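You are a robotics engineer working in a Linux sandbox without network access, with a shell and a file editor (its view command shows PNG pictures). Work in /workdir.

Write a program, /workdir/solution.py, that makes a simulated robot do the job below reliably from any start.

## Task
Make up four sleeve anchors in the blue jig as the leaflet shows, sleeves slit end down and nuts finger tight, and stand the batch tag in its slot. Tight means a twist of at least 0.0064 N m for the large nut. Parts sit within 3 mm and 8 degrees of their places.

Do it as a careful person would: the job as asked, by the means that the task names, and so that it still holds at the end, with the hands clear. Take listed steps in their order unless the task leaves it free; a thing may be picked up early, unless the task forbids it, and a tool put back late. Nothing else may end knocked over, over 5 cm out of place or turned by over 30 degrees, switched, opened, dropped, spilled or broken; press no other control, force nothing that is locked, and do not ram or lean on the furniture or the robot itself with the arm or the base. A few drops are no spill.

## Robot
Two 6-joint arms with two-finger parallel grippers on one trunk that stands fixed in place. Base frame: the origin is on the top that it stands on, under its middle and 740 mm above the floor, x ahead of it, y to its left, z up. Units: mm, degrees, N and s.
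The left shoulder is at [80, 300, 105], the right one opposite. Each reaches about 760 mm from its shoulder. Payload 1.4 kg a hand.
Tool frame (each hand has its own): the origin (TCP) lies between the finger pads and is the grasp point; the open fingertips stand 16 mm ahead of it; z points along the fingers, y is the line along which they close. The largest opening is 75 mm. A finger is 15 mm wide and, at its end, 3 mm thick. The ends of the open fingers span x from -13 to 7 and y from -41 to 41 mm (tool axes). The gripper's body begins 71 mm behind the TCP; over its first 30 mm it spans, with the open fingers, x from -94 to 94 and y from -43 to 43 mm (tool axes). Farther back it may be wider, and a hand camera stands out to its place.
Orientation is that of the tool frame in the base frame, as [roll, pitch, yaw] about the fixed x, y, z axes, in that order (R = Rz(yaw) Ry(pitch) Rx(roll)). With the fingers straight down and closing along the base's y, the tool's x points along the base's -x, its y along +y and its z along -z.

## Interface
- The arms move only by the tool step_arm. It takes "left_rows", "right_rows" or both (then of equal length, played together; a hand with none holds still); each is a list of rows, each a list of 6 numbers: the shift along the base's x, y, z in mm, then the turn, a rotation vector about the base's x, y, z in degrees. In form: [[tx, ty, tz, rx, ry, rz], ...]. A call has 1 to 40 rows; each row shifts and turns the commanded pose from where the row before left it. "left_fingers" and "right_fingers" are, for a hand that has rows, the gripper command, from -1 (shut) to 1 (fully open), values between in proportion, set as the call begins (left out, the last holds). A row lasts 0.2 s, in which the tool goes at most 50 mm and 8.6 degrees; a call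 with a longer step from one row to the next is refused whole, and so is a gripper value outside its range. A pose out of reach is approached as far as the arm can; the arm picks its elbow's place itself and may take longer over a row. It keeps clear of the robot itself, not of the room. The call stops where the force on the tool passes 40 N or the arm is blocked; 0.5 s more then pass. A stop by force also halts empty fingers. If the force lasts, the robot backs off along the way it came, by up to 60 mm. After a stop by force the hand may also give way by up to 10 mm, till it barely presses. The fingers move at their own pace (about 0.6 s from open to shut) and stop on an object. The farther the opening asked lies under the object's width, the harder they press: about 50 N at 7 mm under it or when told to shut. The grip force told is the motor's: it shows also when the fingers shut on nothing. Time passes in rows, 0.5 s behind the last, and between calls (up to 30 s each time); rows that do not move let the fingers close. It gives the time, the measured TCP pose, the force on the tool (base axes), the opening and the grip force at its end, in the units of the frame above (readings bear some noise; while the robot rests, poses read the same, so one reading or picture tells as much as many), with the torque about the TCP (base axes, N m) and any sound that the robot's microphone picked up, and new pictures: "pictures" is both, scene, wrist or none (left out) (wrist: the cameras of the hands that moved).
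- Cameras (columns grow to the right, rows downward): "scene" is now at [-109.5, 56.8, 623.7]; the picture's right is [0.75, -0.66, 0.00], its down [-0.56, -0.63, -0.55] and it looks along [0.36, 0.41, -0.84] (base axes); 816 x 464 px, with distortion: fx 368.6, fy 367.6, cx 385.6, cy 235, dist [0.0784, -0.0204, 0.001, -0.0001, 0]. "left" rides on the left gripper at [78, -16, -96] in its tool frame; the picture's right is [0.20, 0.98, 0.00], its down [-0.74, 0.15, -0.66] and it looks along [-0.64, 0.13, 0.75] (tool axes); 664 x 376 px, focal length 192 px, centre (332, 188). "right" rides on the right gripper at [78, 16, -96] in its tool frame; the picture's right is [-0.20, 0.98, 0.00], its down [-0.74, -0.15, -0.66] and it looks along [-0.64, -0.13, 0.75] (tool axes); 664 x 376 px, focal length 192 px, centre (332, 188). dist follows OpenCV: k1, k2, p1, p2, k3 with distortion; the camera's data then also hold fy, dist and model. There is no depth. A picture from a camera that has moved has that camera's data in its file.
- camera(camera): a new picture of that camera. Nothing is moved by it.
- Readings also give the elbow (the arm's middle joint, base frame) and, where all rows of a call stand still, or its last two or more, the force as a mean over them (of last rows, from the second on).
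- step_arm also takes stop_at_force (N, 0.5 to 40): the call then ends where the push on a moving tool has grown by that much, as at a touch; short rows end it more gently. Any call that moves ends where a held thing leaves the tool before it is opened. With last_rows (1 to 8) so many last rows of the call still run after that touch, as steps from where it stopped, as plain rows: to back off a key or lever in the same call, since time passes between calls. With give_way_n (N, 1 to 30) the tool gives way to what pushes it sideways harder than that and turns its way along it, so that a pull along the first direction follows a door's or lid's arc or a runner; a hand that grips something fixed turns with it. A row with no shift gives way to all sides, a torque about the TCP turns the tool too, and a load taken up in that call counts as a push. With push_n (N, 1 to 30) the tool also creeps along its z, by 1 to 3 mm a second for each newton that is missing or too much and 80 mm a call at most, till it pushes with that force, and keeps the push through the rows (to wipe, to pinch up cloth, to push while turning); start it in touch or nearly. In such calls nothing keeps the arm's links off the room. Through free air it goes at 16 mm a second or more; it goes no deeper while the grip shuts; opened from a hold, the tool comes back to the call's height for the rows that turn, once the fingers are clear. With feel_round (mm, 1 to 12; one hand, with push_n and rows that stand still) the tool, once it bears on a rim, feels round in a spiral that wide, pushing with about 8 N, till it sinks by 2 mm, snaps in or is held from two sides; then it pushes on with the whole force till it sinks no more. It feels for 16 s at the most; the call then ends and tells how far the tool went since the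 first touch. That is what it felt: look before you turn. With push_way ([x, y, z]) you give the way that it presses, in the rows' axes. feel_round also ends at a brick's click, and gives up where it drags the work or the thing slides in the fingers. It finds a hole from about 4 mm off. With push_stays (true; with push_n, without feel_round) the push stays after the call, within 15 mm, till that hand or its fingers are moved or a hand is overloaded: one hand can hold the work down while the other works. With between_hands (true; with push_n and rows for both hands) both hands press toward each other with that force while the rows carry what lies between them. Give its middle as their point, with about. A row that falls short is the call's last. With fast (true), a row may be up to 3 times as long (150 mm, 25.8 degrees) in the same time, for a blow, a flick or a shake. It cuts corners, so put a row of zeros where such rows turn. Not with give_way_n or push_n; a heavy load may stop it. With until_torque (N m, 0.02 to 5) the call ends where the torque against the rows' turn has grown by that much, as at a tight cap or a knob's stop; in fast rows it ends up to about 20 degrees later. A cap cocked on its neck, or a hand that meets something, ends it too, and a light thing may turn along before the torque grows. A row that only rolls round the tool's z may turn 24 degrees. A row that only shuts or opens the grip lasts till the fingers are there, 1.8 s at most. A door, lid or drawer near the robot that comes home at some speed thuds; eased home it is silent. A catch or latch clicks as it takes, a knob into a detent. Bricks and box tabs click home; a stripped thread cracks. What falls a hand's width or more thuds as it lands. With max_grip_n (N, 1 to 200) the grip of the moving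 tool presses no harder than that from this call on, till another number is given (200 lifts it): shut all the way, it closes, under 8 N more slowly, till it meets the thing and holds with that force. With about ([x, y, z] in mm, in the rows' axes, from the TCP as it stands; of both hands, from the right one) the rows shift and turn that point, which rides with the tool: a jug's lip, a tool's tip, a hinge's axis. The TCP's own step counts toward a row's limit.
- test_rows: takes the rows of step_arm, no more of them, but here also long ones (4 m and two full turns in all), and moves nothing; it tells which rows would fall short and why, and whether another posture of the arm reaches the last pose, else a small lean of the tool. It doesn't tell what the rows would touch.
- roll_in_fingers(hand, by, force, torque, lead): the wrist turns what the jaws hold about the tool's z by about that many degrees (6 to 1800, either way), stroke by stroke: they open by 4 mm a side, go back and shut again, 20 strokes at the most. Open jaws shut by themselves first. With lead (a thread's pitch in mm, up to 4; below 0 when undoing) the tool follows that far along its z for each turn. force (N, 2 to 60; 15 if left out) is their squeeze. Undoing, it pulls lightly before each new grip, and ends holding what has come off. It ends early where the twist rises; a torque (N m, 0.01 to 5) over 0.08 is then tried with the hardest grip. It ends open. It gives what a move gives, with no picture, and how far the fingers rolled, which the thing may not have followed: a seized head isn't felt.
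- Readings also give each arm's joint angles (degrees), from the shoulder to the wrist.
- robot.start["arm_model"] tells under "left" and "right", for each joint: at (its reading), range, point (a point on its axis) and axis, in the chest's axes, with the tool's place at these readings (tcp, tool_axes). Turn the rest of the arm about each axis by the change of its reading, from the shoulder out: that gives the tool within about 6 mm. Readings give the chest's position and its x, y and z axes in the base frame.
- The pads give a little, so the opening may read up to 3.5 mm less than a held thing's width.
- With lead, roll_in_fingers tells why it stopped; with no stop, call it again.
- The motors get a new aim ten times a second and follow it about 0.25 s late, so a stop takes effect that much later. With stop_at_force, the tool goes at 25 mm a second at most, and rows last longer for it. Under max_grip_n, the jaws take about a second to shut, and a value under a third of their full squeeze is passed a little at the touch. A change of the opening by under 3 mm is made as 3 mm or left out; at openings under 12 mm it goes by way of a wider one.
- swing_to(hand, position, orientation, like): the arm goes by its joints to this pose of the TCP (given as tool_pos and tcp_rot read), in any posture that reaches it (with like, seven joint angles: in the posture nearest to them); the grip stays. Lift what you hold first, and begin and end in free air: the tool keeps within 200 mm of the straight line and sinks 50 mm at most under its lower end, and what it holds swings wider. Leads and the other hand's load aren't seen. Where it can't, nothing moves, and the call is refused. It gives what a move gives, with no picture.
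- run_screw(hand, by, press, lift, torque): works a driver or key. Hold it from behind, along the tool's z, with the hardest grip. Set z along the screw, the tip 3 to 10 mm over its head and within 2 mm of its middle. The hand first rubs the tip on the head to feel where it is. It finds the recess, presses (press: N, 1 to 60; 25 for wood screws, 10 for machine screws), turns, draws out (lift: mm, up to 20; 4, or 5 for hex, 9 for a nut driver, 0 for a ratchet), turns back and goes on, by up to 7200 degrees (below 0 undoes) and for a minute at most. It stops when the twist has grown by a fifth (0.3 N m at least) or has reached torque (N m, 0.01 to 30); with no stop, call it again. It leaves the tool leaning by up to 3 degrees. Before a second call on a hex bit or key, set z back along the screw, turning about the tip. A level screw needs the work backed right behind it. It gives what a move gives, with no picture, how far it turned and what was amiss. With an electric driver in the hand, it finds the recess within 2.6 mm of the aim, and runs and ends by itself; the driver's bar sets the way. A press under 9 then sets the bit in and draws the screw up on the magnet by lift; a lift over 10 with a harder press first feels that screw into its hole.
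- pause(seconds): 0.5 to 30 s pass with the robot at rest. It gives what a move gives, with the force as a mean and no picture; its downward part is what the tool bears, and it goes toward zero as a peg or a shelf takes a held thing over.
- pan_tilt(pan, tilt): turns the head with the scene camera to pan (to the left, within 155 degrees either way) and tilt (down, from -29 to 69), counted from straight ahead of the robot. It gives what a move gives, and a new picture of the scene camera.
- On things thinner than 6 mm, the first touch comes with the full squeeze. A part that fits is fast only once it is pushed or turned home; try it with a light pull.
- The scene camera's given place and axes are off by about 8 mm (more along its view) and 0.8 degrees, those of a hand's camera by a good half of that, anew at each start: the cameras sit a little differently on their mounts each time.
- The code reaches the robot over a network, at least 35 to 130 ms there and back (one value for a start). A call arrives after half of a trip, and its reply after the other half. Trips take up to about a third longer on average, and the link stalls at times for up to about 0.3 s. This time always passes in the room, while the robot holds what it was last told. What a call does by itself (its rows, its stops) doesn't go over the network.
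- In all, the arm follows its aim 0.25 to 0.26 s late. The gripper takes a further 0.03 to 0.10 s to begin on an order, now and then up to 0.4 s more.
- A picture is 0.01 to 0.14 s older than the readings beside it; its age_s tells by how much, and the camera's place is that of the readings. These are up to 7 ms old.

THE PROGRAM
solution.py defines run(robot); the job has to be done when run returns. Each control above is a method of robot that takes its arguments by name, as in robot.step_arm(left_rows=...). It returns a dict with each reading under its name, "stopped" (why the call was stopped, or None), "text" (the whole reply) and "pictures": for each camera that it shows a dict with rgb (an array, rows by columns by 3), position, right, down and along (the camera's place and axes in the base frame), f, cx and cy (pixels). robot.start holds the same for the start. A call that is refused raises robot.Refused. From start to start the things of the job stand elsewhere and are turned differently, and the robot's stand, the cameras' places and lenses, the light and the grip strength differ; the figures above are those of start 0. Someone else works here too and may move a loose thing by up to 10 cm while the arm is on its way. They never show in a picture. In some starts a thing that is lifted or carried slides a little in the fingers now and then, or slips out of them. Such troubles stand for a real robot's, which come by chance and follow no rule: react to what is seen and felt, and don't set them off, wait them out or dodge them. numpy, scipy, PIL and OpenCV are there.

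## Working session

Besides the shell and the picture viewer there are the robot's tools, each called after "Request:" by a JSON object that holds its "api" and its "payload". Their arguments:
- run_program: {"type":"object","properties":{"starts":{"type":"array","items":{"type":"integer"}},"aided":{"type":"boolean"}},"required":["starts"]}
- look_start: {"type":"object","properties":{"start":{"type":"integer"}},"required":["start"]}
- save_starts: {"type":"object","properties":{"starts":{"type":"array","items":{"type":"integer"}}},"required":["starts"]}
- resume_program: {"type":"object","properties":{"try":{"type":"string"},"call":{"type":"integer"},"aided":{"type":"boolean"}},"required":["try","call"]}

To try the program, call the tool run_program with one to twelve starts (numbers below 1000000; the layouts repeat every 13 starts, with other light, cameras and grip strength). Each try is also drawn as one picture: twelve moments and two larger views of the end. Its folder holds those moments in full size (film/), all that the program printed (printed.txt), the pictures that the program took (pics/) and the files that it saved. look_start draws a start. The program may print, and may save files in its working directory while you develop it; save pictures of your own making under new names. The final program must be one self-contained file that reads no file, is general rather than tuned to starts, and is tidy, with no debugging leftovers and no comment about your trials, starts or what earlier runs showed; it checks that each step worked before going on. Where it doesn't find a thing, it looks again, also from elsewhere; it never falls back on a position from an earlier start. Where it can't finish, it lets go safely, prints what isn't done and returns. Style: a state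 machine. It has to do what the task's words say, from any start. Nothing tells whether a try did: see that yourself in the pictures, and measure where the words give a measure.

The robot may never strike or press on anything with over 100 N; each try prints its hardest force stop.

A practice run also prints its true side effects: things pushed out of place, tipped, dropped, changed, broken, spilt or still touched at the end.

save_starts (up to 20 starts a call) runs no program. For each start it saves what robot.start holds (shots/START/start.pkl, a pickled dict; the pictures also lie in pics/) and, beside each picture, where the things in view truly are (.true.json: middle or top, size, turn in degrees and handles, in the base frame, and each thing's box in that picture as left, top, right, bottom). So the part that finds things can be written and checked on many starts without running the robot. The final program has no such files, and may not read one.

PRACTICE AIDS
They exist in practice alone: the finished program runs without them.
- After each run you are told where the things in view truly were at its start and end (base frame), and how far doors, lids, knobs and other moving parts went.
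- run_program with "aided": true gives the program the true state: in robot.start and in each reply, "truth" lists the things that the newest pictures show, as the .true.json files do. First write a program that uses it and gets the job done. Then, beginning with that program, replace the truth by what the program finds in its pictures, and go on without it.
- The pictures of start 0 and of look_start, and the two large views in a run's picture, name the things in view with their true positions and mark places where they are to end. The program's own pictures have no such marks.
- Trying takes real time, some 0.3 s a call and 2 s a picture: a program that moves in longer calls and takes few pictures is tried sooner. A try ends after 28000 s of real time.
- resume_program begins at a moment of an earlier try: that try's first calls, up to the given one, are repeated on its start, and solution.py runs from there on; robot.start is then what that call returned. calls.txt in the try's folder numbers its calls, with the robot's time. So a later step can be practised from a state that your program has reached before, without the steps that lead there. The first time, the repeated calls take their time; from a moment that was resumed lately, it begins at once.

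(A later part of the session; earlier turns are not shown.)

```bash
cd /workdir && cat src/a_geo.py src/b_vis.py src/c_arm.py
```

```text
from collections import namedtuple
from copy import copy

import cv2
import numpy as np
from numpy.linalg import inv, norm


# ---------------------------------------------------------------- rigid motions

def pose(x=0.0, y=0.0, z=0.0, rx=0.0, ry=0.0, rz=0.0):
    """4 x 4 matrix from a shift (mm) and a rotation vector (degrees)."""
    T = np.eye(4)
    T[:3, :3] = cv2.Rodrigues(np.radians([rx, ry, rz]))[0]
    T[:3, 3] = x, y, z
    return T


def turn_of(R):
    """Rotation vector (degrees) of a rotation by less than half a turn."""
    v = np.array([R[2, 1] - R[1, 2], R[0, 2] - R[2, 0], R[1, 0] - R[0, 1]]) / 2
    angle = np.arctan2(norm(v), (np.trace(R[:3, :3]) - 1) / 2)
    return np.degrees(v * angle / max(norm(v), 1e-12))


def six(T):
    return np.r_[T[:3, 3], turn_of(T)]


def frame(axes, origin):
    u, _, vt = np.linalg.svd(np.array(axes, float).T)
    T = pose(*origin)
    T[:3, :3] = u @ vt
    return T


def apply(T, points):
    return np.asarray(points, float) @ T[:3, :3].T + T[:3, 3]


def unit(v):
    return v / (norm(v, axis=-1, keepdims=True) + 1e-9)


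def heading(v):
    return np.degrees(np.arctan2(v[1], v[0]))


def wrap(angle, period=360):
    return (angle + period / 2) % period - period / 2


def tilt(T):
    """Angle between a pose's z axis and the upright."""
    return np.degrees(np.arccos(np.clip(T[2, 2], -1, 1)))


def facing(T, way):
    """That pose turned about its z axis till its x axis points that way as nearly as it can."""
    side = unit(np.cross(T[:3, 2], way))
    return frame([np.cross(side, T[:3, 2]), side, T[:3, 2]], T[:3, 3])


def hand_pose(point, yaw=0.0, lean=0.0):
    """Fingers down at a point, leaning outward towards the heading yaw."""
    return pose(*point, rz=yaw) @ pose(ry=180 - lean)


# ---------------------------------------------------------------- shapes

def line(a, b, count):
    a, b = np.asarray(a, float), np.asarray(b, float)
    along = (np.arange(count)[:, None] + 0.5) / count
    return a + (b - a) * along, np.tile((b - a) / norm(b - a), (count, 1))


def circle(x, y, z, radius, count=20):
    a = np.arange(count) * 2 * np.pi / count
    return (np.c_[x + radius * np.cos(a), y + radius * np.sin(a), np.full(count, z)],
            np.c_[-np.sin(a), np.cos(a), np.zeros(count)])


class Marks:
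    """Edges that lie on a surface and hide nothing."""

    def __init__(self, *edges):
        self.fixed = list(edges)
        self.corners = np.zeros((0, 3))

    def edges(self, eye):
        return self.fixed

    def hides(self, eye, points):
        return np.zeros(len(points), bool)

    def balls(self):
        return np.zeros((0, 4))


class Finger(Marks):
    """One jaw (side +1 or -1) in the tool frame."""

    def __init__(self, side, width):
        def at(x, y, z):
            return [x, side * (width / 2 + y), z]

        tip, knee, root = at(7, 2.8, 16), at(7, 7.6, -10.9), at(7.4, 18.6, -38)
        edges = [line(tip, knee, 10), line(knee, root, 12), line(at(7, 0.4, 16), at(7, 2.4, 16), 2)]
        if side > 0 or width > 42:
            edges.append(line(at(-6, 0, 15), at(-41.3, 1.6, -25), 16))
        super().__init__(*edges)
        self.corners = np.array([at(7, 0, 16), tip, knee, root, at(-5, 0, 16), at(-5, 2.8, 16), at(7, 0, -60),
                                 at(8, 27, -60), at(-17, 6, 2), at(-29, 8, -11), at(-41, 13, -25), at(-50, 2, -35),
                                 at(-50, 17, -35), at(-50, 2, -60)])
        self.side, self.width = side, width

    def distance(self, points):
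        x, y, z = points.T
        y = self.side * y - self.width / 2
        beyond = np.c_[np.max([x - 8, -50 - x, 0.66 * (z - 16) - 0.75 * (x + 6)], 0),
                       np.maximum(-y, y - np.interp(z, (-60, -38, -11, 16), (27, 19, 8, 3))), np.maximum(z - 16, -66 - z)]
        return norm(np.maximum(beyond, 0), axis=1) + np.minimum(beyond.max(1), 0)


def jaws(width):
    return [Finger(side, width) for side in (1, -1)]


class Box:
    def __init__(self, low, high):
        self.low, self.high = np.array(low, float), np.array(high, float)
        self.corners = np.array([[x, y, z] for x in (low[0], high[0]) for y in (low[1], high[1])
                                 for z in (low[2], high[2])], float)
        counts = np.maximum(2, (self.high - self.low) // 4).astype(int)
        self.fixed = [line(self.corners[i], self.corners[i + bit], count)
                      for bit, count in zip((4, 2), counts) for i in range(8)
                      if not i & bit and (i & 1 or low[2] == 0)]

    def edges(self, eye):
        return self.fixed

    def hides(self, eye, points):
        ray = points - eye + 1e-9
        a, b = (self.low + 0.2 - eye) / ray, (self.high - 0.2 - eye) / ray
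        enter, leave = np.minimum(a, b).max(1), np.maximum(a, b).min(1)
        return (enter < leave) & (enter < 1) & (leave > 0)

    def distance(self, points):
        beyond = np.maximum(self.low - points, points - self.high)
        return norm(np.maximum(beyond, 0), axis=1) + np.minimum(beyond.max(1), 0)

    def balls(self):
        """Its top, as rows of x, y, z and a radius."""
        x, y = np.meshgrid(*(np.linspace(a, b, int((b - a) / 12) + 2) for a, b in zip(self.low[:2], self.high)))
        return np.c_[x.ravel(), y.ravel(), np.full(x.size, self.high[2]), np.zeros(x.size)]


class Screen(Box):
    """A box that hides things but is not looked for."""

    def edges(self, eye):
        return []


class Rod:
    """An upright cylinder, wider at its foot by flare; only the edges named in show are looked for."""

    def __init__(self, x, y, radius, bottom, top, show="top sides", flare=0.0):
        self.middle, self.radius, self.bottom, self.top = np.array([x, y], float), radius, bottom, top
        self.show, self.flare = show, flare
        self.corners = np.vstack([circle(x, y, z, radius)[0] for z in (bottom, top)])

    def edges(self, eye):
        found = [circle(*self.middle, z, self.radius)
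                 for z, name in ((self.top, "top"), (self.bottom, "bottom")) if name in self.show]
        view = eye[:2] - self.middle
        for side in (1, -1) if "sides" in self.show else ():
            a = np.arctan2(view[1], view[0]) + side * np.arccos(min(1, self.radius / norm(view)))
            low, high = self.middle + np.outer([self.radius + self.flare, self.radius], [np.cos(a), np.sin(a)])
            found.append(line([*low, self.bottom], [*high, self.top], int((self.top - self.bottom) / 3) + 1))
        return found

    def hides(self, eye, points):
        ray, start = points - eye + 1e-9, eye[:2] - self.middle
        a, b = (ray[:, :2] ** 2).sum(1), ray[:, :2] @ start
        root = np.sqrt(np.maximum(b * b - a * (start @ start - (self.radius - 0.2) ** 2), 0))
        low, high = (self.bottom - eye[2]) / ray[:, 2], (self.top - 0.2 - eye[2]) / ray[:, 2]
        enter = np.maximum((-b - root) / a, np.minimum(low, high))
        leave = np.minimum((-b + root) / a, np.maximum(low, high))
        return (enter < leave) & (enter < 1) & (leave > 0)

    def distance(self, points):
        beyond = np.c_[norm(points[:, :2] - self.middle, axis=1) - self.radius,
                       np.maximum(self.bottom - points[:, 2], points[:, 2] - self.top)]
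        return norm(np.maximum(beyond, 0), axis=1) + np.minimum(beyond.max(1), 0)

    def balls(self):
        """Its rim and its shaft, as rows of x, y, z and a radius."""
        shaft = [[*self.middle, z, self.radius] for z in np.arange(self.top - self.radius, self.bottom, -10)]
        return np.vstack([np.c_[circle(*self.middle, self.top, self.radius, 6)[0], np.zeros(6)], *shaft])


class Hexagon(Rod):
    """A nut's body, with two flats facing along yaw + 90 degrees."""

    def __init__(self, x, y, flats, bottom, top, yaw):
        super().__init__(x, y, flats / 2, bottom, top)
        a = np.radians(yaw + 60 * np.arange(7))
        low, high = (np.c_[x + flats / 3 ** 0.5 * np.cos(a), y + flats / 3 ** 0.5 * np.sin(a), np.full(7, z)]
                     for z in (bottom + 0.5, top - 0.5))
        self.corners = np.vstack([low, high])
        self.fixed = [line(a, b, 4) for k in range(6)
                      for a, b in ((low[k], low[k + 1]), (high[k], high[k + 1]), (low[k], high[k]))]

    def edges(self, eye):
        return self.fixed


# ---------------------------------------------------------------- pictures

Fit = namedtuple("Fit", "pose hessian gradient score count")


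def worth(fit):
    """Edge points that were found, less those that were missed."""
    return fit.count * (fit.score - 0.35)


class Picture:
    """An undistorted picture, with a map for each colour that is looked for."""

    def __init__(self, shot):
        self.f, self.centre = shot["f"], np.array([shot["cx"], shot["cy"]]) - 0.5
        self.given = frame([shot["right"], shot["down"], shot["along"]], shot["position"])
        self.rgb = shot["rgb"]
        if shot.get("dist") is not None:
            lens = np.array([[self.f, 0, self.centre[0]], [0, self.f, self.centre[1]], [0, 0, 1]])
            self.rgb = cv2.undistort(self.rgb, lens, np.array(shot["dist"], float))
        self.smooth = cv2.GaussianBlur(self.rgb.astype(np.float32), (0, 0), 0.6)
        red, green, blue = np.log(self.smooth + 6).transpose(2, 0, 1)
        hue = green - (red + blue) / 2
        table = hue > np.percentile(hue, 85)
        self.green = hue - np.median(hue[table])
        self.warm = red - blue - np.median((red - blue)[table])
        self.light = green - np.median(green[table])
        self.maps = {"wood": np.clip((self.warm - 0.2) / 0.3, 0, 1),
                     "blue": np.clip((-self.warm - 0.2) / 0.3, 0, 1),
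                     "dark": np.clip((-self.light - 0.3) / 0.4, 0, 1) * np.clip((0.55 - abs(self.warm)) / 0.2, 0, 1)}
        self.clear = np.ones(self.warm.shape, np.float32)

    def project(self, points):
        return self.f * points[..., :2] / np.maximum(points[..., 2:], 1) + self.centre

    def sample(self, image, uv, border=cv2.BORDER_REPLICATE):
        uv = uv.astype(np.float32)
        return cv2.remap(image, uv[..., 0], uv[..., 1], cv2.INTER_LINEAR, borderMode=border)

    def silhouette(self, shapes, T):
        mask = np.zeros(self.warm.shape, np.uint8)
        for shape in shapes:
            corners = apply(T, shape.corners)
            corners = corners[corners[:, 2] > 5]
            if len(corners) > 2:
                cv2.fillConvexPoly(mask, cv2.convexHull(np.int32(self.project(corners) * 16)), 1, shift=4)
        return mask.astype(np.float32)

    def cover(self, shapes, T, margin):
        """Rule out the pixels that these shapes take up."""
        self.clear = self.clear * (1 - cv2.dilate(self.silhouette(shapes, T), np.ones((2 * margin + 1,) * 2)))

    def only_green(self):
        """This picture with all ruled out that is not next to a strong green."""
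        other = copy(self)
        other.clear = cv2.dilate(np.float32(self.green > 0.15), np.ones((5, 5)))
        return other

    def visible(self, shapes, T):
        """Edge points in view: on the model, in the picture, their normals and their shape."""
        eye = inv(T)[:3, 3]
        edges = [(x, d, np.full(len(x), k)) for k, shape in enumerate(shapes) for x, d in shape.edges(eye)]
        X, along, owner = map(np.concatenate, zip(*edges))
        seen = apply(T, X)
        uv = self.project(seen)
        size = np.array(self.warm.shape[::-1])
        keep = (seen[:, 2] > 20) & (uv > 4).all(1) & (uv < size - 5).all(1)
        keep &= self.sample(self.clear, uv[:, None])[:, 0] > 0.9
        raised = X + np.array([[0, 0, 2.5 * isinstance(shape, Marks)] for shape in shapes])[owner]
        for shape in shapes:
            keep &= ~shape.hides(eye, raised)
        along = self.project(apply(T, X + 0.1 * along)) - uv
        along /= norm(along, axis=1, keepdims=True) + 1e-12
        return X[keep], uv[keep], along[keep, ::-1] * [1, -1], owner[keep]

    def profiles(self, image, uv, normal, reach, step):
        offsets = np.arange(-reach, reach + 0.01, step)
        across = offsets[None, :, None] * normal[:, None]
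        along = normal[:, ::-1] * [1, -1]
        return offsets, sum(self.sample(image, (uv + k * along)[:, None] + across) for k in (-1, 0, 1)) / 3

    @staticmethod
    def peak(offsets, strength, spread):
        inner = strength[:, 1:-1]
        tops = (inner >= strength[:, :-2]) & (inner > strength[:, 2:])
        k = np.argmax(np.where(tops, inner * np.exp(-0.5 * (offsets[1:-1] / spread) ** 2), -1), 1) + 1
        a, b, c = (strength[np.arange(len(k)), k + i] for i in (-1, 0, 1))
        shift = np.clip(0.5 * (a - c) / np.minimum(a - 2 * b + c, -1e-9), -1, 1)
        return offsets[k] + shift * (offsets[1] - offsets[0]), b * tops.any(1)

    def match_outline(self, shapes, T, reach, colour):
        """Coarse: where the thing's colour ends, across its outline."""
        X, uv, normal, _ = self.visible(shapes, T)
        if len(X):
            inner, outer = self.sample(self.silhouette(shapes, T), np.stack([uv - 2 * normal, uv + 2 * normal], 1)).T
            rim = abs(inner - outer) > 0.8
            X, uv, normal = X[rim], uv[rim], (normal * np.sign(inner - outer)[:, None])[rim]
        if not len(X):
            return X, uv, normal, np.zeros(0)
        offsets, values = self.profiles(self.maps[colour], uv, normal, reach + 3, 1.0)
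        total = np.cumsum(values, 1)
        shift, strength = self.peak(offsets[3:-3] + 0.5, (2 * total[:, 3:-3] - total[:, :-6] - total[:, 6:]) / 3, reach)
        uv = uv + normal * shift[:, None]
        return X, uv, normal, (strength > 0.4) * self.sample(self.clear, (uv + 2 * normal)[:, None])[:, 0]

    def match_edges(self, shapes, T, reach):
        """Fine: the nearest edge. Where a block meets its shadow only the hue counts."""
        X, uv, normal, owner = self.visible(shapes, T)
        if not len(X):
            return X, uv, normal, np.zeros(0)
        offsets, values = self.profiles(self.smooth, uv, normal, reach + 1, 0.5)
        strength, weight = norm(values[:, 2:] - values[:, :-2], axis=2), np.ones(len(X))
        height = np.array([shape.high[2] if isinstance(shape, Box) else 0 for shape in shapes])[owner]
        foot = (X[:, 2] == 0) & (height > 0)
        if foot.any():
            hue = self.profiles(self.warm, uv[foot], normal[foot], reach + 1, 0.5)[1]
            strength[foot] = 60 * abs(hue[:, 2:] - hue[:, :-2])
            tops = self.project(apply(T, np.c_[X[foot, :2], height[foot]]))
            weight[foot] = 0.5 * (abs(((tops - uv[foot]) * normal[foot]).sum(1)) > 4)
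        shift, strength = self.peak(offsets[1:-1], strength, 0.6 * reach)
        return X, uv + normal * shift[:, None], normal, weight * np.clip((strength - 4) / 12, 0, 1)

    def fit(self, shapes, guess, spread, colour=None, coarse=(), fine=(3, 2.5, 2, 2)):
        """Pose of the shapes in the camera's frame, from a guess and its covariance."""
        T, prior = guess, inv(spread)
        for stage, reach in enumerate((*coarse, *fine)):
            X, hit, normal, weight = (self.match_outline(shapes, T, reach, colour) if stage < len(coarse)
                                      else self.match_edges(shapes, T, reach))
            scale, step = reach / 3, np.zeros(6)
            for _ in range(4):
                T = T @ pose(*step)
                seen = apply(T, X)
                miss = ((self.project(seen) - hit) * normal).sum(1)
                slope = np.c_[normal, -(normal * seen[:, :2]).sum(1) / seen[:, 2]] * self.f / seen[:, 2:] @ T[:3, :3]
                J = np.c_[slope, np.radians(np.cross(X, slope))]
                trust = weight / (1 + (miss / scale) ** 2) ** 2 / (2 * scale) ** 2
                hessian, gradient = J.T @ (J * trust[:, None]), J.T @ (trust * miss)
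                step = -np.linalg.solve(hessian + prior, gradient + prior @ six(inv(guess) @ T))
        score = (weight * np.exp(-0.5 * (miss / 0.6) ** 2)).sum() / max(len(X), 1)
        return Fit(T, hessian, gradient, score, len(X))

    def search(self, camera, block, colour, count=3):
        """Likely places (x, y, yaw) of a block of that colour, from a map of the table."""
        cell, half = 5, 36
        x, y = np.meshgrid(np.arange(-150, 700, cell), np.arange(-350, 950, cell))
        seen = apply(inv(camera), np.dstack([x, y, np.full(x.shape, 0.7 * block.high[2])]))
        uv = self.project(seen)
        known = self.sample(self.clear, uv, cv2.BORDER_CONSTANT) * (seen[..., 2] > 20)
        match = np.float32((2 * self.sample(self.maps[colour], uv) - 1) * known)
        u, v = np.meshgrid(*[np.arange(-half, half + 1) * cell] * 2)
        scores = []
        for yaw in np.radians(np.arange(0, 180, 6)):
            outside = np.maximum(abs(u * np.cos(yaw) + v * np.sin(yaw)) - block.high[0],
                                 abs(v * np.cos(yaw) - u * np.sin(yaw)) - block.high[1])
            kernel = np.float32((outside < 0) - 0.6 * ((outside > 10) & (outside < 35)))
            scores.append(cv2.filter2D(match, -1, kernel, borderType=cv2.BORDER_CONSTANT) / (outside < 0).sum())
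        best, turn, places = np.max(scores, 0), 6 * np.argmax(scores, 0), []
        while len(places) < count and best.max() > 0.6:
            k = np.unravel_index(best.argmax(), best.shape)
            places.append((x[k], y[k], turn[k]))
            best[np.hypot(x - x[k], y - y[k]) < 60] = 0
        return places


# ---------------------------------------------------------------- the arm

JOINTS = [0, 1, 3, 4, 5, 6]
FRICTION = 0.28        # degrees by which a moving joint trails its command
MOST_SAG = 1.5         # degrees; a greater lag in free air means that a stop has changed the command


class Chain:
    """Kinematics of the left arm as its readings give it."""

    def __init__(self, start):
        model, chest = start["arm_model"]["left"], np.array(start["chest position"])
        self.rest = np.array(model["at"])[JOINTS]
        self.low, self.high = np.array(model["range"])[JOINTS].T
        self.low[5], self.high[5] = self.low[5] + 6, self.high[5] - 6
        self.points = np.array(model["point"])[JOINTS] + chest
        self.axes = np.array(model["axis"])[JOINTS]
        self.axes /= norm(self.axes, axis=1, keepdims=True)
        self.tool = frame(model["tool_axes"], model["tcp"] + chest)
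        self.foot = self.points[0, :2]

    def links(self, q):
        T, links = np.eye(4), []
        for point, axis, angle in zip(self.points, self.axes, q - self.rest):
            T = T @ pose(*point, *axis * angle) @ pose(*-point)
            links.append(T)
        return np.array(links)

    def forward(self, q):
        return self.links(q)[-1] @ self.tool

    def inverse(self, goal, q):
        """Joint angles near q for a pose, or None where there are none."""
        for _ in range(25):
            links = self.links(q)
            T = links[-1] @ self.tool
            miss = np.r_[goal[:3, 3] - T[:3, 3], turn_of(goal @ inv(T))]
            if norm(miss) < 1e-3:
                return q
            axes = np.einsum("kij,kj->ki", links[:, :3, :3], self.axes)
            points = np.einsum("kij,kj->ki", links[:, :3, :3], self.points) + links[:, :3, 3]
            step = np.linalg.lstsq(np.c_[np.radians(np.cross(axes, T[:3, 3] - points)), axes].T, miss, rcond=None)[0]
            q = q + step * min(1, 25 / abs(step).max())
        return None

    def margin(self, q):
        return -np.inf if q is None else min((q - self.low).min(), (self.high - q).min())


class Arm:
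    """Moves the left arm through joint angles, making up for its sag and friction."""

    def __init__(self, robot):
        self.robot, self.chain = robot, Chain(robot.start)
        self.sag, self.drag = np.zeros(6), np.zeros(6)
        self.read(robot.start)
        self.command = self.q

    def read(self, reply):
        roll, pitch, yaw = reply["left_tcp_rot"]
        self.reply, self.width, self.force = reply, reply["left_gripper_width"], np.array(reply["left_ft_force"])
        self.reading = pose(*reply["left_tool_pos"], rz=yaw) @ pose(ry=pitch) @ pose(rx=roll)
        self.q = self.chain.inverse(self.reading, np.array(reply["left_joint angles"])[JOINTS])

    def rows(self, poses):
        poses = [self.chain.forward(self.command), *poses]
        return [np.r_[b[:3, 3] - a[:3, 3], turn_of(b @ inv(a))].tolist() for a, b in zip(poses, poses[1:])]

    def permits(self, way, poses):
        """Whether the robot would take these poses, coming by way of another."""
        short = self.robot.test_rows(left_rows=self.rows([way, *poses])).get("left hand would fall short", "")
        return short.split("(")[0].strip() in ("", "row 1")

    def follow(self, path, free=True, rest=1, **options):
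        """Run through a list of joint angles, one a row; free says that nothing is touched."""
        before, last, drag, commands = self.q, self.q, self.drag, []
        for q in path:
            way = FRICTION * np.sign(q - last)
            drag = way + (drag - way) * np.exp(-abs(q - last) / 0.15)
            commands.append(np.clip(q + self.sag + drag, self.chain.low + 0.3, self.chain.high - 0.3))
            last = q
        self.read(self.robot.step_arm(left_rows=self.rows(map(self.chain.forward, commands)) + [[0] * 6] * rest, **options))
        self.command = commands[-1] if commands else self.command
        if self.reply["stopped"] or "reach" in self.reply["text"]:
            self.command, self.drag = self.q + self.sag, np.zeros(6)
            return False
        lag = self.command - self.q
        if free and norm(self.force) < 6:
            moved = 1 - np.exp(-(np.minimum(abs(self.q - before), 3) / 0.6) ** 2)
            self.sag = self.sag + 0.6 * moved * (lag - drag - self.sag)
            self.sag = np.clip(self.sag, lag - 1.3 * FRICTION, lag + 1.3 * FRICTION)
        self.drag = np.clip(lag - self.sag, -1.3 * FRICTION, 1.3 * FRICTION)
        excess = self.sag - np.clip(self.sag, -MOST_SAG, MOST_SAG)
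        self.sag, self.command = self.sag - excess, self.command - excess
        return True

    def between(self, start, goal):
        """Rows of joint angles in which every joint turns evenly."""
        travel = norm(self.chain.forward(goal)[:3, 3] - self.chain.forward(start)[:3, 3])
        count = int(max(abs(goal - start).sum() / 6.5, travel / 25, 1)) + 1
        return list(np.linspace(start, goal, count + 1)[1:])
```

```bash
cd /workdir && cat src/d_world.py src/e_parts.py src/g_eye.py
```

```text
# ---------------------------------------------------------------- the world

HOLES = (-84, -28, 28, 84)
PEGS = (-62, -6, 50, 106)
SLOT = np.array([[-13.1, 124, 24.1], [-7.1, 124, 24.1], [-7.1, 177.1, 24.1], [-13.1, 177.1, 24.1]])
BLOCKS = {
    "jig": [Box([-23.5, -114, 0], [23.5, 114, 35.2]), Box([-23.5, -138.1, 0], [23.5, -113, 8.7]),
            Box([-23.5, 113, 0], [23.5, 184.5, 8.7]), Box([-18.5, 120.3, 8.7], [-2.5, 180.9, 24.1]),
            Marks(*(line(SLOT[k - 1], SLOT[k], (14, 2)[k % 2]) for k in range(4))),
            Marks(*(circle(0, y, 33.9, 8.26, 24) for y in HOLES))],
    "rack": [Box([-108, -52, 0], [108, 52, 34]),
             Marks(*(circle(x, y, 34, 9, 16) for x in HOLES for y in (30, -30)))],
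    "board": [Box([-132, -56, 0], [132, 56, 14]), Screen([-128, -31, 14], [-112, 31, 28]),
              *(Rod(x, -28, radius, 14, top, "") for x in PEGS for radius, top in ((9, 23), (5, 28)))]}
COLOURS = {"jig": "blue", "rack": "wood", "board": "wood"}


class World:
    """One Kalman filter for the arm's errors, the camera's mount and the three blocks."""

    BASE, BEND, OFFSET, MOUNT, PLAY = slice(0, 3), slice(3, 8), slice(8, 11), slice(11, 17), slice(17, 23)
    PLACES = {"jig": slice(23, 26), "rack": slice(26, 29), "board": slice(29, 32)}
    SPREAD = np.r_[8, 1.5, 1.5, [2.2] * 5, 1, 1, 4, [5] * 3, [0.45] * 3, [0.6] * 3, [0.2] * 3, 5, 5, 1, [40, 40, 12] * 2]

    def __init__(self, arm):
        self.arm = arm
        self.given_mount = inv(arm.reading) @ Picture(arm.reply["pictures"]["left"]).given
        self.x = np.zeros(32)
        self.P = np.diag(self.SPREAD ** 2)
        self.found, self.seen_from = set(), arm.reading

    def ends(self, x):
        """What lies before and behind the read chain, and the errors of its joints."""
        z, roll, pitch = x[self.BASE]
        foot = self.arm.chain.foot
        return (pose(*foot, z, roll, pitch) @ pose(*-foot), np.r_[0, x[self.BEND]],
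                pose(*x[self.OFFSET]) @ pose(*x[self.PLAY]))

    def tool(self, x=None, q=None):
        base, bend, tip = self.ends(self.x if x is None else x)
        return base @ self.arm.chain.forward((self.arm.q if q is None else q) + bend) @ tip

    def joints(self, tool, near):
        """The joint readings at which the tool truly has that pose."""
        base, bend, tip = self.ends(self.x)
        q = self.arm.chain.inverse(inv(base) @ tool @ inv(tip), near + bend)
        return None if q is None else q - bend

    def mount(self, x=None):
        return self.given_mount @ pose(*(self.x if x is None else x)[self.MOUNT])

    def camera(self, x=None):
        return self.tool(x) @ self.mount(x)

    def place(self, name, x=None):
        px, py, yaw = (self.x if x is None else x)[self.PLACES[name]]
        return pose(px, py, rz=yaw)

    def ground(self, points, reach=0):
        """Height of the table or the block under each point, or within reach of it."""
        height = np.zeros(points.shape[:-1])
        for name in self.found & set(BLOCKS):
            x, y, _ = np.moveaxis(apply(inv(self.place(name)), points), -1, 0)
            for box in (shape for shape in BLOCKS[name] if isinstance(shape, Box)):
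                over = np.maximum.reduce([box.low[0] - x, x - box.high[0], box.low[1] - y, y - box.high[1]]) <= reach + 1e-6
                height[over] = np.maximum(height[over], box.high[2])
        return height

    def burying(self, part):
        """What hides the foot of a part that stands in a hole or a slot, in the part's frame."""
        depth = self.ground(part[None, :3, 3])[0] - part[2, 3]
        return [Rod(0, 0, 30, -9, depth, "")] if depth > 3 and tilt(part) < 45 else []

    def view(self, name, x):
        """Pose of a block, or of the hand, in the camera's frame."""
        return inv(self.mount(x)) if name == "hand" else inv(self.camera(x)) @ self.place(name, x)

    def linear(self, name, x):
        T = self.view(name, x)
        back = inv(T)
        return T, np.array([six(back @ self.view(name, x + 1e-3 * d)) for d in np.eye(len(x))]).T / 1e-3

    def moved(self):
        """Let the filter forget what a move of the arm may have changed."""
        step = six(inv(self.seen_from) @ self.arm.reading)
        keep = 0.9 * np.exp(-(norm(step[:3]) + 3 * norm(step[3:])) / 60)
        scale, noise = np.ones(len(self.x)), np.zeros(len(self.x))
        scale[self.PLAY], noise[self.PLAY] = keep, (1 - keep ** 2) * self.SPREAD[self.PLAY] ** 2
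        noise[self.PLACES["rack"]] = noise[self.PLACES["board"]] = 0.3, 0.3, 0.05
        self.x, self.P = self.x * scale, self.P * np.outer(scale, scale) + np.diag(noise)
        self.seen_from = self.arm.reading

    def loosened(self, name, place):
        """State and covariance with a block put down anew at a rough place."""
        x, P, part = self.x.copy(), self.P.copy(), self.PLACES[name]
        x[part], P[part], P[:, part] = place, 0, 0
        P[part, part] = np.diag([30, 30, 12]) ** 2
        return x, P

    def measure(self, picture, name, shapes, x, P, coarse):
        T, J = self.linear(name, x)
        return picture.fit(shapes, T, J @ P @ J.T + 1e-3 * np.eye(6), COLOURS.get(name, "dark"), coarse)

    def absorb(self, name, fit, trust=1.0):
        prior, start = inv(self.P), self.x
        for _ in range(2):
            T, J = self.linear(name, self.x)
            pull = trust * J.T @ (fit.gradient + fit.hessian @ six(inv(fit.pose) @ T)) + prior @ (self.x - start)
            self.P = inv(prior + trust * J.T @ fit.hessian @ J)
            self.x = self.x - self.P @ pull

    def fingers(self):
        return jaws(self.arm.width)

    def see_fingers(self, picture):
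        """Correct the camera's mount from the outline of the empty fingers."""
        fits = [self.measure(picture, "hand", self.fingers(), self.x, self.P, ())]
        if "hand" not in self.found:
            for shift in np.vstack([np.eye(3), -np.eye(3), np.zeros(3)]) * 8:
                x = self.x.copy()
                x[self.MOUNT][:3] += shift
                fits += [self.measure(picture, "hand", self.fingers(), x, self.P, coarse)
                         for coarse in ((20, 14, 9, 6, 4), (10, 6, 4))]
        fit = max(fits, key=lambda f: f.score)
        if fit.score > 0.78:
            self.found.add("hand")
            self.absorb("hand", fit, 0.5)
        return fit

    def track(self, picture, name, shapes):
        """Correct the estimate from a block that is about where it was last seen."""
        fit = self.measure(picture, name, shapes, self.x, self.P, ())
        if fit.count < 60:
            return fit
        if fit.score < 0.6:
            fit = max(fit, self.measure(picture, name, shapes, self.x, self.P, (14, 9, 6, 4)), key=lambda f: f.score)
        if fit.score < 0.45 and fit.count > 150:
            doubt = self.P + np.diag(self.SPREAD ** 2) / 2
            free = self.grope(picture, name, shapes, self.x, doubt)
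            if worth(free) > max(worth(fit), 0) + 0.16 * fit.count:
                note('    HEAL', name, fit.score, free.score, six(inv(fit.pose) @ free.pose))  # dev
                self.P, fit = doubt, free
        if fit.score > 0.42:
            self.absorb(name, fit)
        return fit

    def grope(self, picture, name, shapes, x, P):
        """The best of several fits that begin far off."""
        T, J = self.linear(name, x)
        return max((picture.fit(shapes, T, J @ P @ J.T, COLOURS[name], (24, 16, 10, 6, 4), (*middle, 3, 2.5, 2, 2))
                    for middle in ((), (6, 4), (12, 8, 6, 4))), key=worth)

    def find(self, picture, name, shapes, least):
        """Look for a block anywhere on the table; a place counts if it scores better than least."""
        options = []
        for px, py, yaw in picture.search(self.camera(), shapes[0], COLOURS[name]):
            for flip in (0, 180):
                if name in self.found and abs(wrap(yaw + flip - self.x[self.PLACES[name]][2])) > 90:
                    continue
                x, P = self.loosened(name, (px, py, yaw + flip))
                fit = self.grope(picture, name, shapes, x, P)
                options.append((fit.score * min(1, fit.count / 200), fit, x, P))
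        score, fit, x, P = max(options, key=lambda option: option[0], default=(0, None, None, None))
        if score <= least:
            return None
        self.x, self.P = x, P
        self.absorb(name, fit, 1 if name in self.found else 0.1)
        self.found.add(name)
        return fit


# ---------------------------------------------------------------- the parts

class Kind(namedtuple("Kind", "name holder spots foot grip opening widths leans lift mouth seat bulk outline")):
    """A sort of part. Heights are in mm. foot: in the holder; grip: of the TCP over the part's foot; lift: where
    the foot is clear of the holder; mouth: where it meets the jig or the bolt; seat: where it ends."""

    @property
    def length(self):
        return self.bulk.corners[:, 2].max()

    @property
    def rod(self):
        return self.length > 70

    def holds(self, astray):
        """Ways to hold it, the handiest first: the TCP's place ahead of and over its foot, and the hand's lean."""
        leans = self.leans
        if astray:
            leans = leans + (12, 0, 42, 53, 60, -15, -30, -45, -52, -60) if self.rod else (0, 4, 8, 12, 16, 20)
        corners = ((20, 52), (28, 58)) if self.name == "tag" else ()
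        return [(0, self.grip, lean) for lean in leans] + [(*at, lean) for at in corners for lean in (-20, -10, 0)]


BOLT = Kind("bolt", "rack", [(u, 30) for u in HOLES], 8, 68, 30, (8.5, 13), (20, 24, 28, 32), 112, 35, 8,
            Rod(0, 0, 7, 0, 100, ""),
            [Rod(0, 0, 7.5, 0, 1.5, "bottom"), Rod(0, 0, 5.4, 1.5, 18, "sides", 2.2),
             Rod(0, 0, 5.4, 18, 54.5, "sides"), Rod(0, 0, 6, 54.5, 98.5, "sides bottom"),
             Marks(circle(0, 0, 100, 4.2))])
SLEEVE = Kind("sleeve", "rack", [(u, -30) for u in HOLES], 8, 46, 31, (13, 17), (20, 24, 28, 32), 70, 108, 19,
              Rod(0, 0, 8, 0, 76, ""),
              [Rod(0, 0, 7.9, 0, 76, "top sides bottom"), Marks(circle(0, 0, 76, 6.6))])
WASHER = Kind("washer", "board", [(u, -28) for u in PEGS], 23, 9, 37, (19, 25), (8, 12, 16, 20), 50, 108, 95,
              Rod(0, 0, 12, 0, 2.5, ""),
              [Rod(0, 0, 11.9, 0, 2.4, "top bottom"), Marks(circle(0, 0, 2.4, 6.6))])
NUT = Kind("nut", "board", [(u, 28) for u in PEGS], 14, 17.5, 35, (16.5, 22.5), (0, 4, 8, 12, 16), 45, 108, 97.5,
           Rod(0, 0, 10.8, 0, 10, ""),
           [Hexagon(0, 0, 18.8, 0, 10, 0), Marks(circle(0, 0, 10, 6.3))])
TAG = Kind("tag", "board", [(-120, 0)], 14, 44, 16, (-1, 4), (0, 4, 8, 12), 40, 24, 9,
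           Box([-25, -1, 0], [25, 1, 56]),
           [Marks(line([-25, -1, 0], [25, -1, 0], 16), line([-25, 1, 56], [25, 1, 56], 16),
                  line([-25, 1, 0], [-25, 1, 56], 18), line([25, -1, 0], [25, -1, 56], 18))])
STACK = (BOLT, SLEEVE, WASHER, NUT)


def spread_about(height, shift, turn):
    """Covariance of a part's foot when it may shift, and turn about a point at that height."""
    lever = np.eye(6)
    lever[0, 4], lever[1, 3] = -np.radians(height), np.radians(height)
    return lever @ np.diag(np.r_[shift, turn] ** 2) @ lever.T


def best_fit(picture, shapes, guesses, spread):
    """Try every guess roughly, then refine the likeliest few."""
    rough = sorted(guesses, key=lambda guess: -worth(picture.fit(shapes, guess, spread, fine=(2.5,))))
    return max((picture.fit(shapes, guess, spread) for guess in rough[:4]), key=worth)


class Stock:
    """Where each part is: in its holder, or on one of the jig's places."""

    def __init__(self):
        self.kept = {kind.name: list(kind.spots) for kind in (*STACK, TAG)}
        self.fitted = {kind.name: [] for kind in (*STACK, TAG)}

    def standing(self, block):
        """The parts that stand in a block, each as (kind, x, y, height of its foot)."""
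        if block == "jig":
            return [(kind, x, y, kind.seat) for kind in (*STACK, TAG) for x, y in self.fitted[kind.name]]
        return [(kind, x, y, kind.foot) for kind in (*STACK, TAG) if kind.holder == block
                for x, y in self.kept[kind.name]]

    def shapes(self, block):
        """A block with the parts in it. Those in the jig only hide what lies behind them."""
        shapes = list(BLOCKS[block])
        for kind, x, y, z in self.standing(block):
            if kind is TAG:
                shapes.append(Screen([x - 2, y - 26, z], [x + 2, y + 26, z + 56]))
            elif block == "jig" or kind is NUT:
                shapes.append(Rod(x, y, kind.bulk.radius + 1, z, z + kind.bulk.top, ""))
            else:
                radius, show = {"bolt": (6, "top sides"), "sleeve": (8, "top sides"), "washer": (12, "top")}[kind.name]
                shapes.append(Rod(x, y, radius, max(z, BLOCKS[block][0].high[2]), z + kind.bulk.top - (kind is BOLT), show))
        return shapes


# ---------------------------------------------------------------- the hand's camera

HOUSING_IN_VIEW = [Box([-95, -75, -100], [10, 75, -66])]


class Eye:
    """Takes pictures with the hand's camera and keeps the world and the held part up to date."""

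    def __init__(self, hand):
        self.hand, self.arm, self.world, self.stock = hand, hand.arm, hand.world, hand.stock
        self.picture = self.bare = None

    def look(self, block=None, tag=''):
        """Take in the newest picture. Returns how well that block was seen where it is expected."""
        world, hand = self.world, self.hand
        if "left" not in self.arm.reply["pictures"]:
            hand.follow([], free=False, look=True)
        picture = self.picture = Picture(self.arm.reply["pictures"]["left"])
        world.moved()
        text, before = f'  [{self.arm.robot.n}] {tag}:', world.tool()[:3, 3]  # dev
        if hand.kind is None and self.arm.width > 25:
            fingers = world.see_fingers(picture)
            text += f' h{fingers.score * 100:.0f}'  # dev
        tool = world.view("hand", world.x)
        picture.cover(world.fingers() + HOUSING_IN_VIEW, tool, 1)
        self.bare = copy(picture)
        picture.cover(world.fingers() + HOUSING_IN_VIEW, tool, 3)
        if hand.kind:
            picture.cover([hand.kind.bulk], tool @ hand.held, 5)
        score = 0.0
        if block in world.found:
            fit = world.track(picture, block, self.stock.shapes(block))
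            score = fit.score * (fit.count >= 60)
            text += f' {block} {fit.score * 100:.0f}/{fit.count}'  # dev
        note(text, 'shift', world.tool()[:3, 3] - before)  # dev
        keep(tag=tag, x=world.x, P=world.P, command=self.arm.command, sag=self.arm.sag, held=hand.held, kind=hand.kind and hand.kind.name, kept=deepcopy(self.stock.kept), fitted=deepcopy(self.stock.fitted))  # dev
        return score

    def find(self, block):
        """Whether the block is in the newest picture, where it was or anywhere else."""
        world, shapes = self.world, self.stock.shapes(block)
        known = world.measure(self.picture, block, shapes, world.x, world.P, ()) if block in world.found else None
        fit = world.find(self.picture, block, shapes, 0.42 if known is None else max(0.42, known.score + 0.08))
        note('    find', block, known and (round(known.score, 2), known.count), fit and (round(fit.score, 2), fit.count), world.x[world.PLACES[block]])  # dev
        if fit is None and known is not None:
            fit = world.track(self.picture, block, shapes)
        keep(x=world.x, P=world.P)  # dev
        return fit is not None and fit.score > 0.42 and fit.count > 100

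    def gauge(self):
        """Measure where the part sits in the fingers. Returns whether it was seen there."""
        hand, kind = self.hand, self.hand.kind
        picture = self.bare.only_green() if kind is TAG else self.bare
        tool = self.world.view("hand", self.world.x)
        fit = picture.fit(kind.outline, tool @ hand.taken @ pose(z=(inv(hand.taken) @ hand.held)[2, 3]), hand.doubt)
        slides = np.arange(-4 * hand.doubt[2, 2] ** 0.5, kind.length + 16 - inv(hand.taken)[2, 3], 2)
        other = best_fit(picture, kind.outline, [tool @ hand.taken @ pose(z=-s) for s in slides], hand.doubt)
        note(f'    gauge {fit.score:.2f}/{fit.count} {worth(fit):.0f}', six(inv(tool @ hand.taken) @ fit.pose), f'other {other.score:.2f}/{other.count} {worth(other):.0f}', six(inv(tool @ hand.taken) @ other.pose), truth_of(self))  # dev
        if worth(other) > worth(fit) + 3:
            fit = other
        if fit.score > 0.42:
            hand.held = inv(tool) @ fit.pose
        return fit.score > 0.42

    def measure(self, kind, block, guesses, around=(), shift=0.7):
        """Fit of a part that has about one of these poses in a block, and the pose at which it is seen."""
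        picture = self.bare.only_green() if kind is TAG else self.bare
        view = self.world.view(block, self.world.x)
        turn = {"nut": (0.4, 0.4, 2), "tag": (2, 2, 1)}.get(kind.name, (0.4, 0.4, 0.1))
        fit = best_fit(picture, [*kind.outline, *(around or self.world.burying(self.world.place(block) @ guesses[0]))], [view @ guess for guess in guesses],
                       spread_about(0, (shift, shift, 0.6), turn))
        return fit, inv(view) @ fit.pose

    def sighting(self, kind):
        """The newest picture, made ready for seeking a part in it."""
        self.look(None, 'sight')
        for block in BLOCKS:
            self.world.track(self.picture, block, self.stock.shapes(block))
        keep(x=self.world.x, P=self.world.P)  # dev
        return Sighting(self.picture, self.world, self.stock, kind)
```

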